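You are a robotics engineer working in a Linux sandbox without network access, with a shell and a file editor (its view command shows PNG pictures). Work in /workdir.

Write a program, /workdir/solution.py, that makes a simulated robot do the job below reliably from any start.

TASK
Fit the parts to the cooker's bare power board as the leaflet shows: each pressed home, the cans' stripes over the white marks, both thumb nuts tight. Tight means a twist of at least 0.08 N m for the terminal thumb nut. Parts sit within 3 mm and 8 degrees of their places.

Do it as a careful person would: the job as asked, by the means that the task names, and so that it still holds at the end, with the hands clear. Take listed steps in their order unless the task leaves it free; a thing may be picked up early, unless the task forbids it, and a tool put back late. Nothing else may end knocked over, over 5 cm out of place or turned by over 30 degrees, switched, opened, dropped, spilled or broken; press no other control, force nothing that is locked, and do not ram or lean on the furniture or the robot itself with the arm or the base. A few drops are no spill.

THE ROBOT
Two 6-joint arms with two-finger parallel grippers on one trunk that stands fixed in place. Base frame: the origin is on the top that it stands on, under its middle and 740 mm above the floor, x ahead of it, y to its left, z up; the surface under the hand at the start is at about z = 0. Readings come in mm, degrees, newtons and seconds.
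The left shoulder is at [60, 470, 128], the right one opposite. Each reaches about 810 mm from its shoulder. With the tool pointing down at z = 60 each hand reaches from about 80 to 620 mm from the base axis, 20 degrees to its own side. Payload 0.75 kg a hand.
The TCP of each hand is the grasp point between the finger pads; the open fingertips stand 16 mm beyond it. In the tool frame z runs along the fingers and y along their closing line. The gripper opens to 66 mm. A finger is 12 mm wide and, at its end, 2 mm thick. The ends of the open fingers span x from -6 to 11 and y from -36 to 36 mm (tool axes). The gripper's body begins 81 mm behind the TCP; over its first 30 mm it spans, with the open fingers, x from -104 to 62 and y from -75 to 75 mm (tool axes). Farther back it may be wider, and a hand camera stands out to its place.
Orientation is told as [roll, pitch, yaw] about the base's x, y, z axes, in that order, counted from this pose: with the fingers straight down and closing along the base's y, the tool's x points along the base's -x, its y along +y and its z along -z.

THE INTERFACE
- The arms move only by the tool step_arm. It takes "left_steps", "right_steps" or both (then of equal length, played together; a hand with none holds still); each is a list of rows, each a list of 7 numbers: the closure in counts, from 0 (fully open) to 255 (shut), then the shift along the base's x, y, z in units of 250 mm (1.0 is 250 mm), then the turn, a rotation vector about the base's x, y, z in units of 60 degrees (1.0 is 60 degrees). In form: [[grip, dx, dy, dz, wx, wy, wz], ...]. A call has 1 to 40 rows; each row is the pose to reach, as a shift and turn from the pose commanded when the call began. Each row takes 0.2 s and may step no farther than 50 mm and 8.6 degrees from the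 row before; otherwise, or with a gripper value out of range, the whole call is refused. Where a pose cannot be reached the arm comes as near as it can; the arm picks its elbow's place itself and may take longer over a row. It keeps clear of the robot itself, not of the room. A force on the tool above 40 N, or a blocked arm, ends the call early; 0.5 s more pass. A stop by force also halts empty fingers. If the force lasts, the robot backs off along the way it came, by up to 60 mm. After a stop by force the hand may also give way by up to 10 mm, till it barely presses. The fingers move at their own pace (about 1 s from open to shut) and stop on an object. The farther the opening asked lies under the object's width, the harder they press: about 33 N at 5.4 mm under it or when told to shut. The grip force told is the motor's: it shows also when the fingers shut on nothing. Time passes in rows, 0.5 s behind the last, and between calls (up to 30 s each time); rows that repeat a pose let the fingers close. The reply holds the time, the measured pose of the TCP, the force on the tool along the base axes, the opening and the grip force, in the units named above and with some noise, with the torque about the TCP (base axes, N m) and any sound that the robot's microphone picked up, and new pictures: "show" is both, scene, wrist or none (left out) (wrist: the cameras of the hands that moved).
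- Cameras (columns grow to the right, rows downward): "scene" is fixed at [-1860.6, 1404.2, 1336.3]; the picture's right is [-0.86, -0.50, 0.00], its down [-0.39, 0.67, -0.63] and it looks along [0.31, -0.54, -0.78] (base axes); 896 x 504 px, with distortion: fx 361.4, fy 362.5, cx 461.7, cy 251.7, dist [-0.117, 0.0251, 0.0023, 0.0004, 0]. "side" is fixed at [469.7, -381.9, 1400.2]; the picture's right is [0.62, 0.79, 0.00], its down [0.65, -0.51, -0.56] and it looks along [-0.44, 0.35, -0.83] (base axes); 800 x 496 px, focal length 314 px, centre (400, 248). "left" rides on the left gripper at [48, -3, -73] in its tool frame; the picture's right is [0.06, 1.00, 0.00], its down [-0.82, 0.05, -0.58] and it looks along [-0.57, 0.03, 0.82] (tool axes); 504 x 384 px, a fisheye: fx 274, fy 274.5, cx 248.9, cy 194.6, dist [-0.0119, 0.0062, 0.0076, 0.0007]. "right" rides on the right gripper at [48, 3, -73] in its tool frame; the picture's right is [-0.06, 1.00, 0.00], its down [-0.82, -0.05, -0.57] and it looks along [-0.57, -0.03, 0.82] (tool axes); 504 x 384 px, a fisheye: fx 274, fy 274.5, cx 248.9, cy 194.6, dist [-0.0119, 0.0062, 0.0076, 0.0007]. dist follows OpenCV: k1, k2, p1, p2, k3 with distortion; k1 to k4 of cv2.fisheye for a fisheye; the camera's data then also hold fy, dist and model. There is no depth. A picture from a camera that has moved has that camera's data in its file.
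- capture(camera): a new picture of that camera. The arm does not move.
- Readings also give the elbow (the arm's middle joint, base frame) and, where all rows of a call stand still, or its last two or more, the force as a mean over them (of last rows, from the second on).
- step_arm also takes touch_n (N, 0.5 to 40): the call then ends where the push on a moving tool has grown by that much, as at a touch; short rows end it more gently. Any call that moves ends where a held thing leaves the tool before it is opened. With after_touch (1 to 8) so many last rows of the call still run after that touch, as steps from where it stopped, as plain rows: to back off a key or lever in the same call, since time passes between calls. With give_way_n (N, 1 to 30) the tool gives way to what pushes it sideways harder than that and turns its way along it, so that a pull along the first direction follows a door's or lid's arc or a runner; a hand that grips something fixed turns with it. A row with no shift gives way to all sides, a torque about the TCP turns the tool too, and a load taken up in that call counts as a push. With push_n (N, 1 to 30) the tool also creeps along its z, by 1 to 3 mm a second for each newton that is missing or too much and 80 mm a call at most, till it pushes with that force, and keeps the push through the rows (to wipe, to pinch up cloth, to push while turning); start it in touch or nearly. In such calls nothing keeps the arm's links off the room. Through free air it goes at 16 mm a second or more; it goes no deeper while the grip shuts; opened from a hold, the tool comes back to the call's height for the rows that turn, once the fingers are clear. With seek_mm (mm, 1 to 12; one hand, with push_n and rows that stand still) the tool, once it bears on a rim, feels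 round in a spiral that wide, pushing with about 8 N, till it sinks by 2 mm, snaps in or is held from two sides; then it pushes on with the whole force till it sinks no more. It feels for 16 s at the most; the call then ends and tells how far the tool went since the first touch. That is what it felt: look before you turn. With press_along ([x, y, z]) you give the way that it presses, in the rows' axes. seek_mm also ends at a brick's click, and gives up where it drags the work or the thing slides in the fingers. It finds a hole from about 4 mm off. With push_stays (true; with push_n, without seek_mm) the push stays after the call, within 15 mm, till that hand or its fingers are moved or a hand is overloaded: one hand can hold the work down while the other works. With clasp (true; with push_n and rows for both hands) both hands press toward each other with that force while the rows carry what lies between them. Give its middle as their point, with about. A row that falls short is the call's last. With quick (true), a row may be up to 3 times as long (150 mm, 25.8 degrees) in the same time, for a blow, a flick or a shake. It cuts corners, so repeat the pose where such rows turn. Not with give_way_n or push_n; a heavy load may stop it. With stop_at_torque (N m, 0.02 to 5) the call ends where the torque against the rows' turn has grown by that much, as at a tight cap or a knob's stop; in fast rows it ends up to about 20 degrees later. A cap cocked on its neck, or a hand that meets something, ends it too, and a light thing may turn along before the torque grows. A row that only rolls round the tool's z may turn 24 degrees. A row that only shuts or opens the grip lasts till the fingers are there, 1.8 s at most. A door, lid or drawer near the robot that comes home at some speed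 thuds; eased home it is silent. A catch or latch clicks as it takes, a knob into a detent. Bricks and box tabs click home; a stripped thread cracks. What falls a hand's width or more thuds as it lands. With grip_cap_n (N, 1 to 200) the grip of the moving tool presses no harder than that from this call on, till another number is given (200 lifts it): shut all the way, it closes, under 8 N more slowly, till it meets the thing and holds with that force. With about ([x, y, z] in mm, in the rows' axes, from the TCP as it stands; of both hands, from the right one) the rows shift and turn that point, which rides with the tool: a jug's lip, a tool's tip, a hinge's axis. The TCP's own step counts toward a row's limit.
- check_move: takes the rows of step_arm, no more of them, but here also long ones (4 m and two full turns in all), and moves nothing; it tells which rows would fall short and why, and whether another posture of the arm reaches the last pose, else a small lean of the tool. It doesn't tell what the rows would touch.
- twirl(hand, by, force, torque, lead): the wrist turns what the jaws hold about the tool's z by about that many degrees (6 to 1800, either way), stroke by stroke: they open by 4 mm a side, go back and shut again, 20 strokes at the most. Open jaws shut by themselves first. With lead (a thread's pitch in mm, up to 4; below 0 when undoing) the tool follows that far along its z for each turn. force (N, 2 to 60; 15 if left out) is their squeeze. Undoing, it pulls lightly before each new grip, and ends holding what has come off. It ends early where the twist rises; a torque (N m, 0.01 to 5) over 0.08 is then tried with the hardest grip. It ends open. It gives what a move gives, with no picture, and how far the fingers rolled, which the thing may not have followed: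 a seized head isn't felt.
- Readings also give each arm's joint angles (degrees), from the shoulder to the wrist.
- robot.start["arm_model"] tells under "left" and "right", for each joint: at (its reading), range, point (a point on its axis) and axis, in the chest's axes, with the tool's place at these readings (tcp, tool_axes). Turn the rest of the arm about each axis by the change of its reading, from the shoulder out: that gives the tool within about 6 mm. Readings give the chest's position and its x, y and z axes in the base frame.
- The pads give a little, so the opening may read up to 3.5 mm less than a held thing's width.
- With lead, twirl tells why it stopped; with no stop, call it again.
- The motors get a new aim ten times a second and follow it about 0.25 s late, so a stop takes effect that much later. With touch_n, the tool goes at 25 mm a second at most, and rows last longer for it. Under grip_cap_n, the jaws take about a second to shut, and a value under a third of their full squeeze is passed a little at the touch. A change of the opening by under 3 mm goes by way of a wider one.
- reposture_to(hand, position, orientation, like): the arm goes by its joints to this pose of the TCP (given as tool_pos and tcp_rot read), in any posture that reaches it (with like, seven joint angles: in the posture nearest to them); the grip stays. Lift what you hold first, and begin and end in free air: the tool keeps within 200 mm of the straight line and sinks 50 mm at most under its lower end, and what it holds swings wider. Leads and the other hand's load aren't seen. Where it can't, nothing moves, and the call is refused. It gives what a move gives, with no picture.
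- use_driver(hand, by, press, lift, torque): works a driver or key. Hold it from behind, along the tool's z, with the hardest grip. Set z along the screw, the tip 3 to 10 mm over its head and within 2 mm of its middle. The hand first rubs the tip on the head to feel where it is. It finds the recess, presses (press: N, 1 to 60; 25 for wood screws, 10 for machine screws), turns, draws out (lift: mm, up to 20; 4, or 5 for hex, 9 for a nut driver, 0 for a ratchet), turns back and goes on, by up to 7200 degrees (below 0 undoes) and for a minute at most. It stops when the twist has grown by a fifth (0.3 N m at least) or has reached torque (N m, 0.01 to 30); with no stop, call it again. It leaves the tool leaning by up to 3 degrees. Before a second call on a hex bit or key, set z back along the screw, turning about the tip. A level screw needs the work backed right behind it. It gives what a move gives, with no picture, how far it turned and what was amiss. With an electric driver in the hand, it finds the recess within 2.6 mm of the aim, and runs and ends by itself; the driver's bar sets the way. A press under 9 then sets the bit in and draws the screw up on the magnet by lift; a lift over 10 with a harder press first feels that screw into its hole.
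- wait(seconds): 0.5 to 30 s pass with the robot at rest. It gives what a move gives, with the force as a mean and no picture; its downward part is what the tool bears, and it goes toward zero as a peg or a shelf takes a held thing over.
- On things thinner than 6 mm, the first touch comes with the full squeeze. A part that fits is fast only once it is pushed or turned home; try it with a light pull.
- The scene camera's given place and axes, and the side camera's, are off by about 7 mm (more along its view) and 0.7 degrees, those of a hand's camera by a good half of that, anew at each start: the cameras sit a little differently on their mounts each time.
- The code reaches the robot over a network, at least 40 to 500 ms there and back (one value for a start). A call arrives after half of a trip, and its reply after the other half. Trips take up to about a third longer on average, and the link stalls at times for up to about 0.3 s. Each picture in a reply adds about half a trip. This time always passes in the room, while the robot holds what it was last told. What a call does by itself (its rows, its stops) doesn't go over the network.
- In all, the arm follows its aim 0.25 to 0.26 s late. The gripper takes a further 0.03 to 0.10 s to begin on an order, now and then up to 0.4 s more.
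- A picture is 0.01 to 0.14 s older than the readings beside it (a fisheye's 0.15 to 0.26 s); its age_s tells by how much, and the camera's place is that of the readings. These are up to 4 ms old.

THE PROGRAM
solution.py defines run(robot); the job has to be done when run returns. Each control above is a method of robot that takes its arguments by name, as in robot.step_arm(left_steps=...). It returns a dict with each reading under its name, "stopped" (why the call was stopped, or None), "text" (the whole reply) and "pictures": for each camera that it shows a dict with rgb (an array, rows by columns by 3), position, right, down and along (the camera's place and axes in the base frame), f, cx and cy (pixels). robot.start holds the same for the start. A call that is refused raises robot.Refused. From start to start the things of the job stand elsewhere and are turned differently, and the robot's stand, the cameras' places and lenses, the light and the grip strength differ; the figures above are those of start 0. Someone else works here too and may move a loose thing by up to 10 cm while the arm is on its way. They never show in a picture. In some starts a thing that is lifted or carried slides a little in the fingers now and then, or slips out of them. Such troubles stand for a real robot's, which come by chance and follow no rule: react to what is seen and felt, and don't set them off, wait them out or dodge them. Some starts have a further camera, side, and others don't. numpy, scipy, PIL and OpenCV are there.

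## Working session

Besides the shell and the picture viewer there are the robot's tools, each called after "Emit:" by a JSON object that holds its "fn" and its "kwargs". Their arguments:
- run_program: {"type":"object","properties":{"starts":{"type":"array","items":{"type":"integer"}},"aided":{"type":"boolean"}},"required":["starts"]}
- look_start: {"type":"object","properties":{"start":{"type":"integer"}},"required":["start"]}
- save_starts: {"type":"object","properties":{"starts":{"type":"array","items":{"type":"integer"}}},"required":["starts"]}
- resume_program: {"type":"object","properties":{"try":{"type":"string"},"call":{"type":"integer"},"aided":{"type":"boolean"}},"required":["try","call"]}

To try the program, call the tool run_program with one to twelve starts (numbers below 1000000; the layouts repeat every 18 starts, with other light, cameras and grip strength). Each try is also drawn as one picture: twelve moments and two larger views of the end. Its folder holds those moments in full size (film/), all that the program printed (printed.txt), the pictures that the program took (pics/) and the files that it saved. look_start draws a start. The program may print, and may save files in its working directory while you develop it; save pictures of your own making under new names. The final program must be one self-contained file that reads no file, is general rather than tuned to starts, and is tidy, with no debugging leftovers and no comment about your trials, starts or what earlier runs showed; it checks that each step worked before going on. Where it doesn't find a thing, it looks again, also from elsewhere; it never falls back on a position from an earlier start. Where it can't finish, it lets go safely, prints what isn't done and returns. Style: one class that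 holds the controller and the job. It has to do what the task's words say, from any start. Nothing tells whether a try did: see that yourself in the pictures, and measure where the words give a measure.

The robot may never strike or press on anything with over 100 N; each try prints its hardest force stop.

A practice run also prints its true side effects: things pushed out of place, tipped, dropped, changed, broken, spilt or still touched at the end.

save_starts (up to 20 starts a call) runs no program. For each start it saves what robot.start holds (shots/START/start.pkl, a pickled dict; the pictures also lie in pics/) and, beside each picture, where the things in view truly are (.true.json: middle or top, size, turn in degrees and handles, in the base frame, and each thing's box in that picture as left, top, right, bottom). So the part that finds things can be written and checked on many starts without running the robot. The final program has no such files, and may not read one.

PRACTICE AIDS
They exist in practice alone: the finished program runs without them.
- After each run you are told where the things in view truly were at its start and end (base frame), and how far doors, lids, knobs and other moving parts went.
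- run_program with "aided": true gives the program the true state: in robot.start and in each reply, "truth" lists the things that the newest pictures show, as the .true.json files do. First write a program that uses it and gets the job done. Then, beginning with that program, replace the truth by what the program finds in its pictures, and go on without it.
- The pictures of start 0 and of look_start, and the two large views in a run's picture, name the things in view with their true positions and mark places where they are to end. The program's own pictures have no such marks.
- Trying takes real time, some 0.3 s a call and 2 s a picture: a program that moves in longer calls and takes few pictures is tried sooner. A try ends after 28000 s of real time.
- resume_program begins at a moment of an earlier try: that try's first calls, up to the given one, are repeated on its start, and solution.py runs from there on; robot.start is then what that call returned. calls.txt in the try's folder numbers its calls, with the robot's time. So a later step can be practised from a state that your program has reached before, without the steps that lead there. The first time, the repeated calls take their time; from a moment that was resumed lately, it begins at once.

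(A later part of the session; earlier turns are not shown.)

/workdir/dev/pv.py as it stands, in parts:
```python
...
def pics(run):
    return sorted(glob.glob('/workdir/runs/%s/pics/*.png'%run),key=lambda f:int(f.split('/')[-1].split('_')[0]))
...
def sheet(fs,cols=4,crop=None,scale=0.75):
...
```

```bash
cd /workdir/src; cat 60_handling.py
```

```text
    # ---- holding parts

    def take(self, arm, part, grasp):
        """Closes the fingers on a part that lies between them."""
        off = inverse(part.pose @ grasp.pose) @ self.tool(arm)
        opening = self.set_opening(arm, 0)
        self.note('take', part, off=off[:3, 3], opening=opening, width=grasp.width)
        if not max(grasp.width - 4, 1.5) < opening < grasp.width + 1:
            return False
        if part.holder:
            part.holder.held = None
        arm.held, part.holder, part.width, part.faintest = part, arm, grasp.width, STILL_THERE
        part.in_hand = inverse(grasp.pose @ shift(off[X, 3], 0, off[Z, 3]))
        return True

    def let_go(self, arm):
        """Notes that the arm's part is now on its own."""
        part = arm.held
        arm.held, part.holder, part.pose = None, None, self.tool(arm) @ part.in_hand
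        return part

    def check_hold(self, arm):
        if arm.held and self.read(arm, 'opening') < 1.5:
            part = self.let_go(arm)
            part.pose[Z, 3] = self.ground(part.pose[None, :3, 3])[0, Z]
            raise RuntimeError(f'the {part.kind.name} left the fingers')

    def hold_of(self, part):
        """The grasp in which a part is held now, as a set of one."""
        return np.rec.fromrecords([(inverse(part.in_hand), part.width, False, 0)], GRASP)

    def feel(self, part, view, just_taken=True):
        """Corrects how a part lies in the fingers from their own camera, and notes whether it seems to have slid."""
        kind, tool = part.kind, view.pose @ inverse(view.mount)
        T = tool @ part.in_hand
        patches = [patch_of(view, middle_of(kind, T), kind.radius + 20, self.obstacles(view.arm))]
        doubt = (doubt_of((1.2, 1.5, 0.05), 0, patches[0].axes) + doubt_of(0, (0, 0, 8 * kind.striped), T)
                 + doubt_of(0, (1, 3, 2) if just_taken and not kind.faint else (0.5, 1, 1), tool))
        fits = [refine(patches, kind, tool @ slip @ part.in_hand, doubt) for slip in SLIPS]
        scores, shares = np.array([likeness(patches, kind, fit) for fit in fits]).T
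        best = np.argmax(np.where((scores > scores[0] + 5 + 0.1 * abs(scores[0])) & (shares > shares[0] + 0.05), scores, -np.inf))
        seen = twisted_pose(patches, kind, fits[best]) if kind.striped and part.in_hand[X, X] < -0.4 else fits[best]
        moved, turned = gap(kind, fits[best], T)
        self.note('feel', part, seen, [view], T, best=best, score=scores[best], share=shares[best])
        part.slid = moved > 2.2 or turned > 6 + 7 * kind.striped or shares[best] < part.faintest
        part.in_hand, part.faintest = inverse(tool) @ seen, min(0.6 * shares[best], STILL_THERE)

    def close_on(self, arm, part, grasp, opening, doubt, reach=0, **options):
        """Brings the open fingers around a part, by sight, and shuts them."""
        kind, depth = part.kind, depth_of(part.kind, grasp)
        self.set_opening(arm, opening)
        self.go(arm, part.pose @ grasp.pose @ shift(z=-max(32, depth + 12)), show='wrist')
        view = self.view(arm)
        patches = [patch_of(view, middle_of(kind, part.pose), kind.radius + 15, self.obstacles(arm, part))]
        T = shifted_pose(patches, kind, part.pose, grid((reach, reach), 3) @ patches[0].axes.T, doubt)
        share = likeness(patches, kind, T)[1]
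        self.note('pregrasp', part, T, [view], part.pose, share=share, opening=opening)
        if share > STILL_THERE:
            part.pose = T
        elif not part.holder:
            raise RuntimeError(f'the {kind.name} is no longer where it was')
        part.share, tool = None, part.pose @ grasp.pose
        self.creep(arm, tool @ shift(z=-3 - depth), 0.9)
        if self.creep(arm, tool, **options) > 4 or not self.take(arm, part, grasp):
            self.withdraw(arm, opening)
            raise RuntimeError(f'the {arm.name} hand missed the {kind.name}')

    def pick(self, arm, part, grasp):
        slack = np.array([2.5, 4, 5.5, 7])
        room = self.room_to_pick(part, np.array([part.pose @ grasp.pose] * len(slack)), grasp.width + 2 * slack)
        opening = grasp.width + 2 * slack[np.argmax(np.minimum(room, slack) - 4 / slack)]
        self.park(self.other(arm))
        if arm is not self.nearer_arm(middle_of(part.kind, part.pose)):
            patches = self.look_at(part, [], arm)
            part.pose = shifted_pose(patches, part.kind, part.pose, grid((3, 3), 3), doubt_of(3, 1)) if patches else part.pose
        part.failures.append(grasp.pose)
        self.close_on(arm, part, grasp, opening, doubt_of((1.5, 1.5, 1.1), (0.5, 0.5, 2)), touch_n=25)
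        tool = part.pose @ grasp.pose
        part.stuck = not (self.rock_loose(arm, part) if part.stuck else self.lift(arm, tool))
        if part.stuck:
            self.slide(arm, tool, pace=8)
            self.let_go(arm)
            self.withdraw(arm, opening)
            raise RuntimeError(f'the {part.kind.name} sticks fast')
        self.feel(part, self.view(arm))
        part.pressed = False
        part.failures.pop()

    def lift(self, arm, tool):
        """Lifts the hand from a pose.  Tells whether nothing holds it back."""
        for height, lag, options in ((16, 10, dict(pace=5, rest=False)), (45, 6, dict(pace=15, show='wrist'))):
            self.slide(arm, shift(z=height) @ tool, **options)
            if (self.tool(arm) - tool)[Z, 3] < height - lag and self.read(arm, 'wrist_force')[Z] < -14:
                return False
        return True

    def rock_loose(self, arm, part):
        """Levers a part whose pins stick in the foam to and fro over the edge of its foot.  Tells whether it came free."""
        start, foot = self.tool(arm), part.pose[:3, 3]
        lever = (foot - apply(start, [PAD])[0]) * (1, 1, 0)
        way = lever if norm(lever) > 8 else start[:3, Y] * (start[:3, Y] @ (self.nearer_foam(foot) - foot))
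        angles = 45 * np.sin(np.linspace(0, 4 * np.pi, 41))
        leans = pose(spin(np.outer(angles, unit(np.cross(EYE[Z], way)))), foot) @ shift(*-foot)
        dips = foot[Z] - apply(leans @ part.pose, part.kind.skins[1].points)[..., Z].min(1)
        tools, lifts = leans @ start, np.maximum.accumulate(dips) + np.linspace(0, 6, len(leans))
        q, rise = backward(arm, tools), 0
        clear = (within_limits(q) & (abs(q - q[0]).max(1) < 100)
                 & (clearance(shift(z=12) @ tools, hand_shape(part.width), self.obstacles(arm)) > 0))
        for tool, lift in zip(tools[clear], lifts[clear]):
            self.move(arm, [backward(arm, shift(z=min(lift, rise + 11)) @ tool)] * 5, rest=False, pace=6, swing=4)
            rise = apply(self.tool(arm) - tool, [PAD])[0, Z]
            if rise > 18:
                break
        part.sure = False
        return self.lift(arm, shift(z=rise) @ start)

    def withdraw(self, arm, opening):
        """Opens the fingers and draws them back."""
        self.set_opening(arm, opening)
        self.slide(arm, self.tool(arm) @ shift(z=-38), pace=8)

    def set_down(self, arm):
        """Lays the arm's part on a free spot of the mat."""
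        part, blocks = arm.held, self.scenery()
        spots = grid((150, 380), 15, 29).reshape(-1, 3) + (300, 0, 0)
        spots = spots[abs(norm(spots - arm.shoulder) - 360) < 140]
        tools = pose(turn(Z, bearing(spots - arm.shoulder)) @ DOWN, spots)
        tools[:, Z, 3] = max(apply(part.in_hand, part.kind.points)[:, Z].max(), 17)
        room = distances(spots[:, None] + grid((45, 45), 15).reshape(-1, 3), blocks).mean(1)
        room += clearance(shift(z=30) @ tools, self.shape(arm), blocks) + distances(apply(tools, BODY_POINTS), blocks).min(1)
        tool = tools[np.argmax(room - norm(spots - self.board[:3, 3]) / 300)]
        self.park(self.other(arm))
        self.go(arm, shift(z=35) @ tool)
        self.slide(arm, tool, pace=6)
        self.withdraw(arm, self.let_go(arm).width + 10)

    def nudge(self, part):
        """Pushes a fallen part a little way toward free ground with the shut fingertips.  Tells whether it could."""
        arm, blocks = self.nearer_arm(part.pose[:3, 3]), self.scenery(part)
        points, middle = apply(part.pose, part.kind.skins[1].points), middle_of(part.kind, part.pose)
        low, high = points[:, Z].min(), points[:, Z].max()
        around, strokes, costs = [b for b in blocks if b.high[Z] > low + 4], [], []
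        for heading in range(0, 360, 20):
            way = turn(Z, heading)[:, X]
            room = min(distances(points + 12 * way, around).min(), 15)
            for z, lean, roll in product(np.linspace(high - 1.5, low + 5.5, 5), (0, 25, -25), (0, 90, 180, 270)):
                touch = ((middle - points) @ way + (points[:, Z] - z) / 2)[points[:, Z] > z - 1.5].max() + (2 if roll % 180 else 5)
                tips = np.r_[middle[:2], z] + np.outer((-5 - touch, 14 - touch), way)
                strokes.append(pose(turn(Z, heading) @ turn(Y, lean) @ turn(Z, roll) @ DOWN, tips) @ shift(*-TIP))
                costs.append((z - low) / 8 + abs(lean) / 25 + 2 * (roll % 180 == 0) - room if room > 5 else np.inf)
        for tools in np.swapaxes(strokes, 0, 1):
            costs = costs + posture_costs(arm, tools, 30) + tightness(room_to_grip(tools, np.zeros(len(tools)), blocks), -1, 2) / 3
        if part.pose[Z, Z] > 0.9 and low > 8 or np.isinf(costs.min()):
            return False
        start, end = shift(z=-1.5) @ strokes[costs.argmin()]
        self.note('nudge', part, start=apply(start, [TIP])[0], end=apply(end, [TIP])[0], middle=middle, tilt=tilt_of(start), cost=costs.min())
        self.park(self.other(arm))
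        self.set_opening(arm, 0)
        self.go(arm, start @ shift(z=-35))
        self.creep(arm, start @ shift(z=-8), 1.2)
        self.slide(arm, start, pace=5)
        self.slide(arm, end, pace=2)
        self.withdraw(arm, 0)
        self.park(arm)
        part.pose, part.share, part.failures = shift(*(end - start)[:3, 3] / 2) @ part.pose, None, []
        return True

    # ---- from hand to hand

    def examine(self, part, between):
        """Holds a part up to the other hand, which looks at it from around the given pose and learns how it is held."""
        kind, giver, taker = part.kind, part.holder, self.other(part.holder)
        self.park(taker)
        if not any(self.travel(giver, backward(giver, tool)) for tool in self.meetings(giver, between)[:3]):
            raise RuntimeError('the hands found no place to meet')
        self.set_opening(taker, 60)
        T, views = self.tool(giver) @ part.in_hand, []
        pivot = self.tool(giver) @ between @ shift(*PAD)
        for swing in ((28, 0, 0), (-28, 0, 0), (0, 25, 0)):
            turns = pose(spin(np.outer((1, 0.7, 0.4, 0), swing)))
            tools = np.vstack([pivot @ turns @ shift(z=-back) for back in (55, 75, 100)])
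            views.append(self.look_from(taker, tools, 8))
        views = [view for view in views if view]
        if not views:
            raise RuntimeError(f'the {taker.name} hand found no view of the {kind.name}')
        patches = [patch_of(view, middle_of(kind, T), kind.radius + 20, self.obstacles(taker, part)) for view in views]
        part.pose = held_pose(patches, part, self.tool(giver))
        if kind.round and kind.pins and (inverse(T) @ views[-1].pose)[Z, 3] < -70:
            part.pose = twisted_pose(patches, kind, part.pose)
        self.note('examine', part, part.pose, views, T, sure=part.sure, slid=part.slid, sc=np.array(likeness(patches, kind, part.pose)) * (1, 100))
        part.in_hand = between_pads(kind, inverse(self.tool(giver)) @ part.pose, part.in_hand)
        part.sure, part.slid = True, False
        return gap(kind, part.pose, T)

    def show(self, part):
        """Lets the other camera find out how a part lies in the fingers."""
        swings = (-150, 150) * bool(part.kind.round and part.kind.pins) + (-110, 110, -135, 135)
        for swing, roll in product(swings, (90, -90, 0, 180)):
            between = shift(*PAD) @ pose(turn(Y, swing) @ turn(Z, roll)) @ shift(*-PAD)
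            if len(self.meetings(part.holder, between)) > 3:
                self.examine(part, between)
                break

    def hand_over(self, part, grasp):
        """Passes a part to the other hand, unless it turns out to lie otherwise than was thought."""
        giver, taker, width = part.holder, self.other(part.holder), part.width
        moved, turned = self.examine(part, part.in_hand @ grasp.pose)
        if moved < 7 and turned < 12:
            self.close_on(taker, part, grasp, grasp.width + 6, doubt_of(1.2, 0.7), 3)
            self.withdraw(giver, width + 6)
            self.feel(part, self.view(taker))

    # ---- fitting

    def push(self, arm, q, force, level=0, moving=True):
        """Aims at a posture so that, once there, the fingers still press down with a force; held up at a level above it,
        they press harder but not sideways.  Tells how high they stay."""
        rise = jacobian(arm, q, apply(forward(arm, q), [PAD])[0])[Z]
        bending = COMPLIANCE * np.degrees(rise) / 1000
        aim = self.rest_aim(arm, raised(arm, q, level)) - bending * (force + level / (bending @ rise))
        self.play(arm, [aim + friction(arm, q) * SHOULDER * moving] * 3, pace=5)
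        return apply(self.tool(arm) - forward(arm, q), [PAD])[0, Z]

    def press(self, part, arm, q, height=0, blocked=np.inf):
        """Presses a part down ever harder from a height until it snaps in, unless it stays blocked.  Tells how high it ends."""
        before = len(self.sounds)
        for force in (-1, 5, 10, 14, 18, 22):
            last, height = height, self.push(arm, q, force, max(height - 1.5, 0))
            sounds = self.sounds[before:]
            self.note('push', force=force, off=apply(self.tool(arm) - forward(arm, q), [PAD])[0], sounds=sounds, F=self.read(arm, 'wrist_force'))
            if self.stopped or sounds.rfind('snap') > sounds.rfind('pop') or height < -4 or force > 8 and height > max(blocked, last - 1):
                break
        self.push(arm, self.joints(arm), 2, moving=False)
        part.fast |= 'snap' in self.sounds[before:]
        return height

    def hover(self, part, way, trial):
        """Holds a part just over its place, by sight, unless it has slid.  Gives the posture in which it is seated."""
        kind, arm = part.kind, part.holder
        level = 2 if kind.faint else kind.entry - 1.5
        tips = [(x, y, -PIN) for x, y in kind.pins] or [(x * (not kind.round), 0, 0) for x in (-5, 5)]
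        for look in range(4):
            view, place = self.view(arm), self.places(part)[way]
            place = shift(z=level) @ self.anchor(view, place[:3, 3]) @ place @ trial
            self.feel(part, view, just_taken=False)
            entering = self.line(arm, self.joints(arm), place @ inverse(part.in_hand))[-1]
            above = forward(arm, raised(arm, entering, kind.entry + 2.5 - level))
            miss = apply((self.tool(arm) - above) @ part.in_hand, tips)
            self.note('hover', miss=miss.mean(0))
            if part.slid or norm(miss * (1, 1, 0.3)).max() < 0.55 + 0.2 * look:
                break
            self.creep(arm, above, 0.4)
        return raised(arm, steered(arm, self.joints(arm), apply(part.in_hand, tips), apply(place, tips)), -level)

    def insert(self, part):
        """Tries once to put a part into its place.  Tells whether it went in; if not, it is still in the fingers."""
        kind, arm = part.kind, part.holder
        way = self.fitting_costs(arm, part, self.hold_of(part)).argmin()
        place = self.places(part)[way]
        trials = [(x, y, yaw) for x, y, yaw in TRIALS if not yaw or kind.round and kind.pins
                  and within_limits(backward(arm, place @ pose(turn(Z, yaw)) @ inverse(part.in_hand)))]
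        x, y, yaw = trials[part.misses % len(trials)]
        # The heat sink comes down a little way off the parts that it is to stand against.
        lee = EYE[Y] * (kind.name == 'heat sink')
        aside = turn(Z, bearing(part.in_hand[Y]) - 90) @ (x, y, 0) + 0.6 * lee
        self.park(self.other(arm))
        self.go(arm, place @ pose(turn(Z, yaw), 3 * lee + (0, 0, 36)) @ inverse(part.in_hand), show='wrist')
        seated = self.hover(part, way, pose(turn(Z, yaw), aside))
        if not part.slid:
            if kind.name == 'nut':
                short = kind.entry - 3 - self.push(arm, raised(arm, seated, 3), 1)
                self.note('nut', short=short, off=apply(self.tool(arm) - forward(arm, seated), [PAD])[0])
                self.relax(arm)
            else:
                height = PIN - 2.5 + self.push(arm, raised(arm, seated, PIN - 2.5), 0) if kind.pins else 0
                short = kind.entry - self.press(part, arm, seated, height, kind.entry - 2.3)
            if part.fast or (0.7 if kind.name == 'nut' else 3.8) < short < kind.entry + 4:
                self.withdraw(arm, self.let_go(arm).width + 3)
                return True
            if kind.pins and not any((x, y, yaw)):
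                # The height at which the pins met the board tells how far along the line of sight the part is held.
                sight = part.in_hand[:3, 3] - arm.mount[:3, 3]
                part.in_hand = shift(*sight * np.clip(short, -3, 1) / min(self.tool(arm)[Z, :3] @ sight, -40)) @ part.in_hand
            part.misses += 1
            part.sure = part.misses < 2 or any(trials[part.misses % len(trials)])
        self.slide(arm, shift(z=25) @ self.tool(arm), pace=8)
        return False

    def press_home(self, part):
        """Presses with the shut fingertips on top of a part that stands in its place."""
        top = self.board @ part.place @ shift(*np.mean(part.kind.pins or [(0, 0)], 0), part.kind.high[Z])
        tools = top @ pose(turn(Z, np.array([60, 90, 120, 240, 270, 300])) @ DOWN) @ shift(*-TIP)
        room = room_to_grip(tools, np.zeros(len(tools)), self.scenery(part))
        costs = np.array([posture_costs(arm, tools, 30) + np.minimum(tightness(room, -9, 3), 9) for arm in self.arms])
        side, best = np.unravel_index(costs.argmin(), costs.shape)
        arm, tool = self.arms[side], tools[best]
        self.park(self.other(arm))
        self.set_opening(arm, 0)
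        self.go(arm, shift(z=30) @ tool)
        self.creep(arm, forward(arm, raised(arm, backward(arm, tool), 11)))
        self.press(part, arm, backward(arm, tool))
        self.slide(arm, shift(z=35) @ tool, pace=10)
        self.note('pressed home', part, name=part.kind.name, sounds=self.sounds)
        part.pressed = True

    def tighten(self, part):
        """Screws down a nut that sits on its stud, stroke by stroke, until three strokes meet the twist asked for."""
        arm, seat, stops = self.nearer_arm(part.pose[:3, 3]), self.board @ part.place, 0
        to_go = (part.pose - seat)[Z, 3] / PITCH * 360
        spot = seat[:3, 3] + (0, 0, 4.2 + TIP[Z] - NUT_GRIP[Z])
        tool = pose(turn(Z, bearing(spot - arm.shoulder) + STROKE / 2) @ DOWN, spot) @ shift(*-NUT_GRIP)
        self.park(self.other(arm))
        self.set_opening(arm, 28)
        self.go(arm, shift(z=24) @ tool, show='wrist')
        tool = self.anchor(self.view(arm), spot) @ tool
        self.creep(arm, tool, 0.4)
        for _ in range(22):
            firm, overdue = stops or to_go < 100, to_go < -200
            gripped = self.set_opening(arm, 0, grip_cap_n=28 if firm else 20) > 12
            if gripped:
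                to_go -= self.twist(arm, 5.2 if firm else 8, TWIST if overdue else TWIST + 0.02)
                stops = stops + 1 if 'torque' in str(self.stopped) and self.read(arm, 'opening') > 12 else stops * overdue
            self.note('stroke', to_go=to_go, off=apply(inverse(self.tool(arm)) @ tool, [NUT_GRIP])[0] - NUT_GRIP, op=self.read(arm, 'opening'), tz=self.read(arm, 'ft_torque')[Z], stops=stops)
            self.set_opening(arm, 28, grip_cap_n=200)
            if stops == 3 or not gripped:
                break
            self.move(arm, [backward(arm, tool)], swing=20, quick=True)
            self.settle(arm, backward(arm, tool))
        self.withdraw(arm, 28)
        part.fast = stops == 3

    def twist(self, arm, swing, torque):
        """Turns a gripped nut by one stroke or up to a torque, with the hand kept level.  Tells how far the hand turned."""
        q = self.joints(arm)
        stud = apply(forward(arm, q), [NUT_GRIP])
        stroke = [steered(arm, q + ROLL * arm.sense * angle, [NUT_GRIP], stud) for angle in np.linspace(0, STROKE, 12)[1:]]
        self.move(arm, stroke, rest=False, swing=swing, stop_at_torque=torque)
        return abs(self.joints(arm) - q)[5]
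```

```bash
cd /workdir/src; cat 58_plan.py 70_job.py; grep -n "RECOGNISED\|STILL_THERE" 0* 1* 2* 3* 4* 50*; cat ../runs/036_start126/printed.txt; cat ../runs/036_start114/printed.txt
```

```text
    # ---- planning

    def nearer_foam(self, point):
        return min(apply(self.plank, [(x, 0, FOAM_Z) for x in FOAM_X]), key=lambda middle: norm(middle - point))

    def wedged(self, part):
        """Whether a part's pins stand in the foam where no holes are made for them."""
        kind = part.kind
        pins = apply(part.pose, [(x, y, -PIN / 2) for x, y in kind.pins or [(0, 0)]])
        rests = norm(apply(self.plank, np.reshape(kind.rests, (-1, 3))) - middle_of(kind, part.pose))
        return bool(kind.pins) and in_foam(part.pose) and (rests > 12).all() and distances(pins, plank_blocks(self.plank)[1:3]).min() < 3

    def room_to_pick(self, part, tools, openings):
        """The room for the hand at a part; where the part seems to be sunk in its ground, the ground lies that much lower."""
        points = apply(part.pose, part.kind.points[part.kind.points[:, Z] >= 0])
        sunk = min(-distances(points, self.scenery(*self.parts)).min(), (self.ground(points) - points)[:, Z].max())
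        return room_to_grip(shift(z=max(sunk, 0)) @ tools, openings, self.scenery(part))

    def cramped(self, part, grasp):
        return self.room_to_pick(part, part.pose @ grasp.pose[None], np.array([grasp.width + 5]))[0] < 0

    def room_to_fit(self, part, tools, openings):
        """The room for the hand at a part's place; at a clip's, a finger reaches between the fins of the heat sink."""
        return room_to_grip(tools, openings, self.scenery(*(self.parts if part.kind.name == 'clip' else [part])))

    def pick_costs(self, arm, part, grasps):
        """The cost of picking a part up where it lies with each grasp."""
        tools = part.pose @ grasps.pose
        costs = np.where(tilt_of(tools) < 65, posture_costs(arm, tools, 35) + (tilt_of(tools) / 30) ** 2, np.inf)
        fit = np.isfinite(costs)
        costs[fit] += 3 * tightness(self.room_to_pick(part, tools[fit], grasps.width[fit] + 5), -4, 2.5)
        costs += grasps.cost + norm(apply(grasps.pose, [PAD])[:, 0] - part.kind.middle) / 12
        if part.stuck:
            # For leverage: a low grip, far from the foam, that closes along the plank or, the next time, across it.
            pads = apply(tools, [PAD])[:, 0] - self.nearer_foam(part.pose[:3, 3])
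            along = tools[:, :3, Y] @ self.plank[:3, len(part.failures) % 2]
            leverage = 2 * norm(pads[:, :2]) - 4 * pads[:, Z] - tilt_of(tools) + 100 * part.kind.round * along ** 2
            return costs + leverage.max() - leverage + abs(backward(arm, tools)[:, 5]) / 8
        for failed in part.failures:
            costs += 5 * ((grasps.pose[:, :3, :3] * failed[:3, :3]).sum((1, 2)) > 2.8)
            costs += 5 * (norm(apply(grasps.pose - failed, [PAD])[:, 0]) < 3)
        return costs

    def places(self, part):
        """All poses in which a part is rightly fitted."""
        step = 30 if part.kind.name == 'nut' else 180 if part.kind.either_way else 360
        return self.board @ part.place @ pose(turn(Z, np.arange(0, 360, step)))

    def fitting_costs(self, arm, part, grasps):
        """For each of a part's places, the cost of fitting it there with each grasp."""
        kind = part.kind
        places = self.places(part)
        tools = (places[:, None] @ grasps.pose).reshape(-1, 4, 4)
        costs = np.where(tilt_of(tools) < 65, posture_costs(arm, tools, 30) + (tilt_of(tools) / 18) ** 2.6, np.inf)
        fit, widths = np.isfinite(costs), np.tile(grasps.width, len(places))
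        costs[fit] += tightness(self.room_to_fit(part, tools[fit], widths[fit] + 3), -1.5, 2.5)
        camera_outside = np.maximum(tools[:, :2, X] @ (places[0] - self.board)[:2, 3], 0)
        pads = apply(grasps.pose, [PAD])[:, 0]
        may_topple = (grasps.pose[:, :2, Y] @ unit(np.ptp(kind.pins or [(0.0, 0.0)], axis=0))) ** 2
        pinches_legs = (kind.name == 'clip') & ((abs(grasps.pose[:, Y, Y]) < 0.9) | (pads[:, Z] < 10.5))
        hides_stripe = kind.striped * np.clip(grasps.pose[:, X, X] + 0.7, 0, 0.7)
        return ((costs + camera_outside / 60).reshape(len(places), -1) + np.where(pinches_legs, np.inf, 3 * may_topple)
                + 25 * hides_stripe + norm(pads[:, :2]) / 3 + abs(pads[:, Z] - 0.7 * kind.high[Z]) / 20)

    def plan(self, part, holds):
        """The cheapest chain of arms and grasps from one of the holds (arm, grasps) to the part's place."""
        grasps, chains = grasps_of(part.kind), []
        finals = {arm.name: self.fitting_costs(arm, part, grasps).min(0) for arm in self.arms}
        for passes, (arm, firsts) in product(range(3), holds):
            if not len(firsts) or chains and chains[0].cost < firsts.cost.min() + passes * HAND_OVER_COST:
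                continue
            arms = [arm, self.other(arm), arm][:passes + 1]
            if passes == 0:
                stages, costs = [firsts], firsts.cost + self.fitting_costs(arm, part, firsts).min(0)
            else:
                count = 90 if passes == 1 else 30
                stages = [cheapest(firsts, firsts.cost, count), cheapest(grasps, finals[arms[-1].name], count)]
                stages[1:1] = [grasps[grasps.square]] * (passes - 1)
                costs = stages[0].cost
                for givers, takers in zip(stages, stages[1:]):
                    costs = costs[..., None] + hand_over_costs(givers, takers) + takers.cost
            for _ in range(6 if costs.size else 0):
                best = np.unravel_index(costs.argmin(), costs.shape)
                chain = Record(cost=costs[best], arms=arms, grasps=[stage[i] for stage, i in zip(stages, best)])
                if np.isfinite(chain.cost) and all(len(self.meetings(giver, inverse(a.pose) @ b.pose))
                                                   for giver, a, b in zip(arms, chain.grasps, chain.grasps[1:])):
                    chains = sorted(chains + [chain], key=lambda chain: chain.cost)
                    break
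                costs[best] = np.inf
        return chains[0] if chains else None

    def meetings(self, giver, between):
        """Poses of a tool, the best first, at which the other tool can take the given pose in its frame."""
        taker, tools = self.other(giver), MEETINGS[MEETINGS[:, Z, Z] < 0.3]
        for arm, offset in ((giver, np.eye(4)), (taker, between), (giver, shift(z=-40)), (taker, between @ shift(z=-60))):
            tools = tools[within_limits(backward(arm, tools @ offset), 10)]
        postures, costs = [backward(giver, tools), backward(taker, tools @ between)], 0
        for arm, q in zip((giver, taker), postures):
            along = forward(arm, q)[:, :3, Z]
            costs += (q[:, 3] / 50) ** 2 + (q[:, 5] / 150) ** 4 + ((q[:, 4] - 60) / 45) ** 2 + np.maximum(q[:, 2] - 120, 0) / 15
            costs += 4 * np.maximum(along[:, Y] * arm.side, 0) + 3 * np.maximum(along[:, Z], 0)
        costs += (tools @ between @ taker.mount)[:, Z, Z]
        forearms = [apply(links(arm, q)[2], np.outer((0, 100, 200, 300), EYE[X])) for arm, q in zip((giver, taker), postures)]
        apart = norm(forearms[0][:, None] - forearms[1][:, :, None]).min((1, 2)) > 170
        tools, blocks = tools[apart][np.argsort(costs[apart])[:40]], self.scenery()
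        room = clearance(np.array([tools, tools @ between, tools @ between @ shift(z=-60)]), hand_shape(66), blocks)
        return tools[room.min(0) > 20]


    # ---- the job

    def bring(self, part):
        """Picks a part up, passes it on as often as needed and puts it in."""
        if not part.holder:
            part.stuck |= self.wedged(part)
            grasps = grasps_of(part.kind)
            chain = self.plan(part, [(arm, cheapest(grasps, self.pick_costs(arm, part, grasps), 400)) for arm in self.arms])
            self.note('chain', part, chain=chain)
            if (not chain or part.failures and self.cramped(part, chain.grasps[0])) and self.nudge(part):
                return
            if not chain:
                raise RuntimeError(f'no grasp reaches the {part.kind.name}')
            self.pick(chain.arms[0], part, chain.grasps[0])
        for _ in range(16):
            chain = self.plan(part, [(part.holder, self.hold_of(part))])
            self.note('chain', part, chain=chain)
            if chain and len(chain.arms) > 1:
                self.hand_over(part, chain.grasps[1])
            elif part.slid or not part.sure:
                self.show(part)
            elif not chain:
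                break
            elif self.insert(part):
                return
        self.set_down(part.holder)

    def in_place(self, part):
        """Whether a part stands the right way round in its place, pressed home or not."""
        kind, offs = part.kind, inverse(self.places(part)) @ part.pose
        turned = tilt_of(-offs[0]) if kind.round and kind.either_way else norm(spin_vector(offs[:, :3, :3])).min()
        self.note('misfit', part, beside=norm(offs[0, :2, 3]), above=offs[0, Z, 3], turned=turned)
        return norm(offs[0, :2, 3]) < 3 and -3 < offs[0, Z, 3] < kind.entry - 0.5 and turned < 45

    def sits_right(self, part):
        """Looks whether a part that has snapped in, or is screwed tight, sits the right way round at its place."""
        kind, places, views = part.kind, self.places(part), []
        place = part.pose = places[gap(kind, places, part.pose)[1].argmin()]
        for azimuths in ((-90, 90), (-135, 135)):
            patches = self.look_at(part, views, azimuths=azimuths)
            if not patches:
                raise RuntimeError(f'there is no view of the {kind.name}')
            T = refine(patches, kind, place, doubt_of(1.5, (2, 2, 2 + 4 * kind.striped)))
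            # A round part that has only one pin in its hole stands a little to one side; a nut that is not home stands high.
            off = (middle_of(kind, T) - middle_of(kind, place)) @ place[:3, :3]
            amiss = off[Z] > 0.6 + part.refits if kind.name == 'nut' else kind.round and kind.pins and abs(off[Y]) > 0.6 + 0.15 * part.refits
            if not amiss:
                break
        (score, share), (moved, turned) = likeness(patches, kind, T), gap(kind, T, place)
        backwards = not kind.either_way and likeness(patches, kind, T @ pose(turn(Z, 180)))[0] > score
        self.note('sits', part, T, views, part.pose, score=score, share=share, flipped=likeness(patches, kind, T @ pose(turn(Z, 180)))[0])
        if share > STILL_THERE and moved < 3 and not backwards and (amiss or turned < 8):
            part.pressed, part.refits = kind.name != 'nut', part.refits + bool(amiss)
            return not amiss
        seen = self.inspect(part)
        if seen and not self.in_place(part):
            return False
        part.pose = place
        return seen or 'pop' not in self.sounds

    def advance(self, part):
        """Takes the next step with a part."""
        if part.fast:
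            part.fast = part.fitted = self.sits_right(part)
            return
        if not part.holder:
            self.find(part)
        if part.holder or part.pressed or not self.in_place(part):
            self.bring(part)
        elif part.kind.name == 'nut':
            self.tighten(part)
        else:
            self.press_home(part)

    def secure(self, part):
        """Presses on a fitted part and on those around it, until all that has popped out meanwhile has snapped in again."""
        # The buzzer is so squat that it may have snapped in while leaning; a press levels it.
        if part.kind.name == 'buzzer':
            self.press_home(part)
        latched = [other for other in self.parts if other.fitted and other.kind.name != 'nut']
        bare = [a for i, a in enumerate(latched) if all(norm((a.place - b.place)[:2, 3]) > 5 for b in latched[i + 1:])]
        suspects = sorted(bare, key=lambda other: norm((other.place - part.place)[:2, 3]))[:4] * 2
        while self.sounds.count('snap') - self.sounds.count('pop') < (part.kind.name != 'nut'):
            if not suspects:
                print(f'A part near the {part.kind.name} was heard to come loose and may not be home.')
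                break
            self.press_home(suspects.pop(0))

    def fit(self, part):
        """Fits one part, trying again after setbacks.  Tells whether it sits right."""
        self.sounds, deadline = '', self.reply['clock'] + 1200
        for _ in range(16):
            step = self.secure if part.fitted else self.advance
            if not self.attempt(step, part):
                self.attempt(self.back_off)
            elif step == self.secure:
                break
            if self.reply['clock'] > deadline and not part.fast:
                break
        return part.fitted

    def attempt(self, step, *arguments):
        """Takes a step.  Tells whether it went through without a setback."""
        try:
            step(*arguments)
        except Exception as setback:
            print(f'Setback: {setback}.')
            self.note('TROUBLE', why=str(setback))
            return False
        return True

    def back_off(self):
        """Draws the hands back from whatever they are close to, and takes them out of the way."""
        for arm in self.arms:
            shape, blocks, tool = self.shape(arm), self.obstacles(arm), self.tool(arm)
            tools = np.array([tool, tool @ shift(z=-35), shift(z=35) @ tool])
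            best = np.minimum(clearance(tools, shape, blocks), 12).argmax()
            if best:
                self.slide(arm, tools[best], pace=10)
        for arm in sorted(self.arms, key=lambda arm: bool(arm.held)):
            self.park(arm)

    def prepare(self):
        """Learns where the arms, the board and the parts are."""
        for arm in self.arms:
            self.calibrate(arm)
        self.ink = learn_ink(self.sightings)
        self.take_stock([view for arm in self.arms[::-1] for view in self.survey_views(arm)])

    def finish(self, arm):
        """Lays down what the arm still holds and takes it out of the way."""
        if arm.held:
            self.set_down(arm)
        self.park(arm)

    def run(self):
        for arm in self.arms:
            self.resync(arm, self.fine_joints(arm))
        if any(self.attempt(self.prepare) for _ in range(3)):
            for part in self.parts:
                if not self.fit(part):
                    break
        for arm in self.arms:
            self.attempt(self.finish, arm)
        missing = [part.kind.name for part in self.parts if not part.fitted]
        print(f'Not fitted: {", ".join(missing)}.' if missing else 'All parts are fitted.')


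def run(robot):
    BoardFitter(robot).run()
35_parts.py:5:RECOGNISED, STILL_THERE = 0.48, 0.3
40_grasps.py:66:    return seen if likeness(patches, kind, seen)[1] > STILL_THERE else T
Setback: the buzzer sticks fast.
Setback: the left hand missed the buzzer.
Setback: the left hand missed the buzzer.
Setback: the left hand missed the buzzer.
Setback: the left hand missed the buzzer.
Setback: the left hand missed the buzzer.
Setback: the left hand missed the buzzer.
Setback: the buzzer left the fingers.
Setback: the buzzer was not found.
Setback: the buzzer was not found.
Setback: the buzzer was not found.
Setback: the buzzer was not found.
Not fitted: buzzer, blue can, blue can, brown can, yellow box, blue box, black box, choke.
Setback: the buzzer sticks fast.
Setback: the left hand missed the buzzer.
Setback: the left hand missed the buzzer.
Setback: the left hand missed the buzzer.
Setback: the left hand missed the buzzer.
All parts are fitted.
```

```bash
cd /workdir/dev; cat pv.py; ls ../runs/036_start126/pics | grep png | awk -F_ '$1>=820 && $1<=1000' | tr '\n' ' '; sed -n 1,3p ../runs/036_start126/calls.txt
```

```text
import cv2,glob,numpy as np,sys,json
def pics(run):
    return sorted(glob.glob('/workdir/runs/%s/pics/*.png'%run),key=lambda f:int(f.split('/')[-1].split('_')[0]))
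def meta(f):
    try: return json.load(open(f[:-3]+'json'))
    except Exception: return {}
def sheet(fs,cols=4,crop=None,scale=0.75):
    ims=[]
    for f in fs:
        im=cv2.imread(f)
        if crop: im=im[crop[0]:crop[1],crop[2]:crop[3]]
        im=cv2.resize(im,None,fx=scale,fy=scale); cv2.putText(im,f.split('/')[-1][:-4],(3,14),0,0.5,(0,0,255),2); ims.append(im)
    while len(ims)%cols: ims.append(ims[0]*0)
    cv2.imwrite('/tmp/o.png',np.vstack([np.hstack(ims[i:i+cols]) for i in range(0,len(ims),cols)]))
820_right.png 821_right.png 822_right.png 824_right.png 826_right.png 865_right.png 869_left.png 870_left.png 871_left.png 875_left.png 876_left.png 877_left.png 882_left.png 883_left.png 884_left.png 886_left.png 899_left.png 900_left.png 901_left.png 903_left.png 916_left.png 917_left.png 918_left.png 920_left.png 932_left.png 933_left.png 934_left.png 936_left.png 948_left.png 949_left.png 950_left.png 952_left.png 965_left.png 966_left.png 967_left.png 969_left.png 985_left.png 986_left.png 987_left.png 989_left.png 996_left.png 1 1.0 s reposture_to
2 2.1 s reposture_to
3 4.6 s step_arm
```

```bash
cd /workdir/dev; python3 -c "
from pv import *
fs=[f for f in pics('036_start126') if 800<=int(f.split('/')[-1].split('_')[0])<=920]
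print([f.split('/')[-1] for f in fs])
sheet(fs[-24:],6,None,0.62)
"
```

```text
['800_right.png', '801_right.png', '803_right.png', '806_right.png', '818_right.png', '819_right.png', '820_right.png', '821_right.png', '822_right.png', '824_right.png', '826_right.png', '865_right.png', '869_left.png', '870_left.png', '871_left.png', '875_left.png', '876_left.png', '877_left.png', '882_left.png', '883_left.png', '884_left.png', '886_left.png', '899_left.png', '900_left.png', '901_left.png', '903_left.png', '916_left.png', '917_left.png', '918_left.png', '920_left.png']
```

View /tmp/o.png

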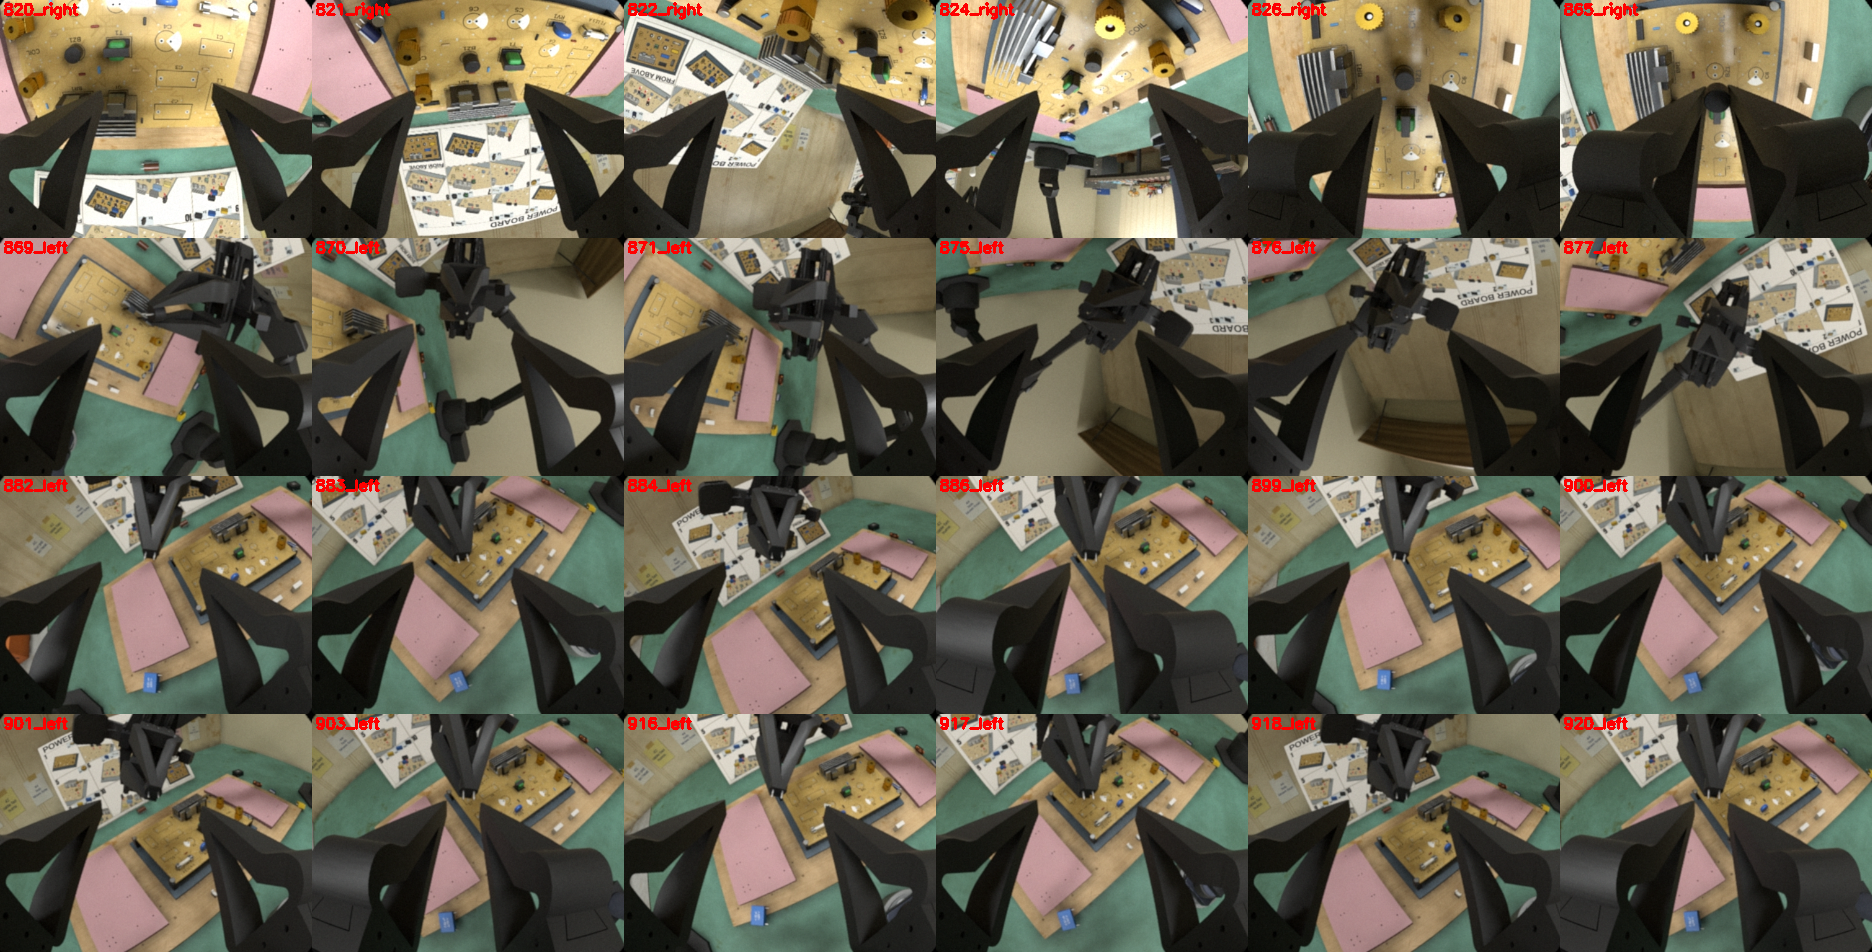

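```bash
cd /workdir/dev; python3 -c "
from pv import *
fs=[f for f in pics('036_start126') if 740<=int(f.split('/')[-1].split('_')[0])<=826]
print([f.split('/')[-1] for f in fs])
g=[f for f in pics('036_start126') if int(f.split('/')[-1].split('_')[0]) in (882,884,886,903,989,996)]
sheet(fs[-18:]+g,6,(60,220,170,330),1.95)
"; cat ../src/40_grasps.py; grep -n -i "buzzer" ../src/*.py
```

```text
['740_right.png', '741_right.png', '742_right.png', '744_left.png', '745_left.png', '746_left.png', '748_left.png', '763_left.png', '767_right.png', '768_right.png', '769_right.png', '771_right.png', '778_right.png', '780_right.png', '783_right.png', '793_right.png', '794_right.png', '795_right.png', '796_right.png', '797_right.png', '798_right.png', '799_right.png', '800_right.png', '801_right.png', '803_right.png', '806_right.png', '818_right.png', '819_right.png', '820_right.png', '821_right.png', '822_right.png', '824_right.png', '826_right.png']
# -------------------------------------------------------------------- grasps

GRASP = [('pose', float, (4, 4)), ('width', float), ('square', bool), ('cost', float)]
HAND_OVER_COST = 10.0
# Ways in which a part may have slid between the pads; the first is none.
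SLIPS = np.array([shift(*PAD) @ pose(turn(Y, tilt), (0.8 * way, 0, 0.6 * way)) @ shift(*-PAD)
                  for tilt in (0, -14, 14) for way in (0, -3, 3, -6, 6)])
MEETINGS = np.vstack([pose(Rotation.random(2500, random_state=1).as_matrix(), p)
                      for p in product((200, 270), (-90, 0, 90), (160, 210))])


def hand_distance(points, opening):
    """How far points, given in a tool's frame, lie outside that hand."""
    x, y, z = np.moveaxis(points, -1, 0)
    x0, x1, y0, y1 = (np.interp(z, FINGER[::-1, 0], FINGER[::-1, i]) for i in range(1, 5))
    beyond_pad = abs(y) - opening / 2
    outside = np.stack([np.maximum(x0 - x, x - x1), np.maximum(y0 - beyond_pad, beyond_pad - y1), abs(z + 30) - 46], -1)
    nearest = norm(np.maximum(outside, 0)) + np.minimum(outside.max(-1), 0)
    behind = z < -40
    for low, high in HAND_BODY:
        outside = box_distance(points[behind] - np.add(low, high) / 2, np.subtract(high, low) / 2) - 5
        nearest[behind] = np.minimum(nearest[behind], outside)
    return nearest


def grasps_of(kind):
    """All grasps of a kind: the tool's pose in the part's frame, the width, whether it is square, and a cost for swinging."""
    found = []
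    for each in kind.grips:
        for yaw, tilt in product({None: range(0, 360, 15), X: (90, 270)}.get(each.axis, (0, 180)), range(0, 360, 15)):
            R = turn(X, 90 * (each.axis == Z)) @ turn(Z, yaw) @ turn(Y, tilt) @ DOWN
            levers = norm(np.cross(each.pads - kind.middle, R[:, Y]))
            found += [(pose(R, pad - R @ PAD), each.width, yaw % 45 == 0 and tilt % 45 == 0, (lever / 17) ** 4)
                      for pad, lever in zip(each.pads, levers)]
    grasps = np.rec.fromrecords(found, GRASP)
    room = hand_distance(apply(inverse(grasps.pose), kind.points), grasps.width[:, None] + 1).min(1)
    return grasps[room > 0]


def depth_of(kind, grasp):
    """How far the fingertips pass a part's nearest point on their way to a grasp."""
    return TIP[Z] - apply(inverse(grasp.pose), kind.points)[:, Z].min()


def between_pads(kind, seen, before):
    """A part's pose in a tool's frame as the other arm sees it, less the shift that may be that arm's own error."""
    way = (middle_of(kind, seen) - middle_of(kind, before)) * (1, 0, 1)
    return centred(kind, seen[:3, :3], middle_of(kind, before) + unit(way) * max(norm(way) - 3, norm(way) / 4))


def held_pose(patches, part, tool):
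    """The pose of a part in a tool's fingers: turned as was thought, unless another pose fits clearly better."""
    kind, T = part.kind, tool @ part.in_hand

    def penalty(other):
        moved, turned = gap(kind, other, T)
        return max(moved - 3, 0) + min(turned / 8, 6 if part.sure else 1)

    def merit(other):
        return likeness(patches, kind, other)[0] - penalty(other)

    free = best_pose(patches, kind, tool @ SLIPS @ part.in_hand, penalty)[0]
    starts = [T, *centred(kind, (tool @ SLIPS[::5] @ part.in_hand)[:1 + 2 * part.slid, :3, :3], middle_of(kind, free))]
    kept = max((refine(patches, kind, start, doubt_of(5, (1.5, 2 + 3 * part.slid, 1.5), tool)) for start in starts), key=merit)
    seen = kept if merit(kept) > merit(free) - (0.2 if part.sure else 0.03) * abs(merit(free)) - 1 else free
    return seen if likeness(patches, kind, seen)[1] > STILL_THERE else T


def cheapest(grasps, costs, count):
    """The grasps of least cost, with their costs; those much like a cheaper one come last."""
    grasps = grasps[np.isfinite(costs)].copy()
    grasps.cost = costs[np.isfinite(costs)]
    chosen, handicap = [], grasps.cost.copy()
    for _ in range(min(count, len(grasps))):
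        chosen.append(handicap.argmin())
        handicap += 0.7 * ((grasps.pose[:, :3, :3] * grasps.pose[chosen[-1], :3, :3]).sum((1, 2)) > 2.8)
        handicap[chosen[-1]] = np.inf
    return grasps[chosen]


def tightness(room, least, ample):
    """The cost of having only so much room."""
    return np.where(room > least, 8 * np.clip((ample - room) / (ample - least), 0, 1) ** 2, np.inf)


def tilt_of(tools):
    """How many degrees the fingers point off straight down."""
    return np.degrees(np.arccos(np.clip(-tools[..., Z, Z], -1, 1)))


def room_to_grip(tools, openings, blocks):
    """The room of an open hand at tool poses and on its way to them; far from the fingertips, room counts for less."""
    room = np.full(len(tools), FAR)
    for opening, back in product(np.unique(openings), (0, 3, 8, 20, 35)):
        these, shape = (openings == opening) & (room > -5), hand_shape(opening)
        gaps = distances(apply(tools[these] @ shift(z=-back), shape.points), blocks)
        room[these] = np.minimum(room[these], (gaps / (1 + shape.room) ** np.sign(gaps)).min(-1))
    return room


def posture_costs(arm, tools, lift):
    """The cost of reaching tool poses, the stretch before them and the one above them."""
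    q = backward(arm, np.array([tools, tools @ shift(z=-35), shift(z=lift) @ tools]))
    reached = within_limits(q, 2).all(0) & (abs(q - q[0]).max((0, 2)) < 35)
    return np.where(reached, 2 * ~within_limits(q, 10).all(0) + (q[0, :, 3] / 60) ** 2 + 2 * (q[0, :, 2] > 152), np.inf)


def hand_over_costs(givers, takers):
    """For each pair of grasps of one part, the cost of passing it from the first to the second."""
    between = (inverse(givers.pose)[:, None] @ takers.pose).reshape(-1, 4, 4)
    widths = np.array(list(product(givers.width, takers.width))).reshape(-1, 2)
    room = np.where(between[:, Z, Z] < 0.15, FAR, -FAR)
    for back, stride, (moving, T) in product((0, 12), (5, 1), ((1, between), (0, inverse(between)))):
        for width in np.unique(widths[:, moving]):
            these = np.flatnonzero((widths[:, moving] == width) & (room > -1.5))
            points = np.vstack([BODY_POINTS[::4], finger_points(width + 6)[:, :, (0, 1, 6, 7)].reshape(-1, 3)]
                               + [finger_points(width)[:, :4].reshape(-1, 3)] * (back == 0))
            gaps = hand_distance(apply(T[these], points[::stride] - (0, 0, back)), widths[these, 1 - moving, None])
            room[these] = np.minimum(room[these], gaps.min(1))
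    costs = HAND_OVER_COST + 2 * tightness(room, -1.5, 4) + 10 * np.maximum(0.3 - room, 0)
    costs += 4 * np.maximum(-between[:, Z, Z] - 0.6, 0)
    return costs.reshape(len(givers), len(takers))


../src/20_kit.py:149:    kind_of('buzzer', [(43, -12)], [('black', drum([(14, 0), (14, 10)]))], [grip(None, 14, z=(2.5, 5, 7.5))], row(-3.8, 3.8)),
../src/20_kit.py:160:                'brown can', 'black box', 'transformer', 'blue can', 'nut', 'buzzer']
../src/70_job.py:78:        # The buzzer is so squat that it may have snapped in while leaning; a press levels it.
../src/70_job.py:79:        if part.kind.name == 'buzzer':
```

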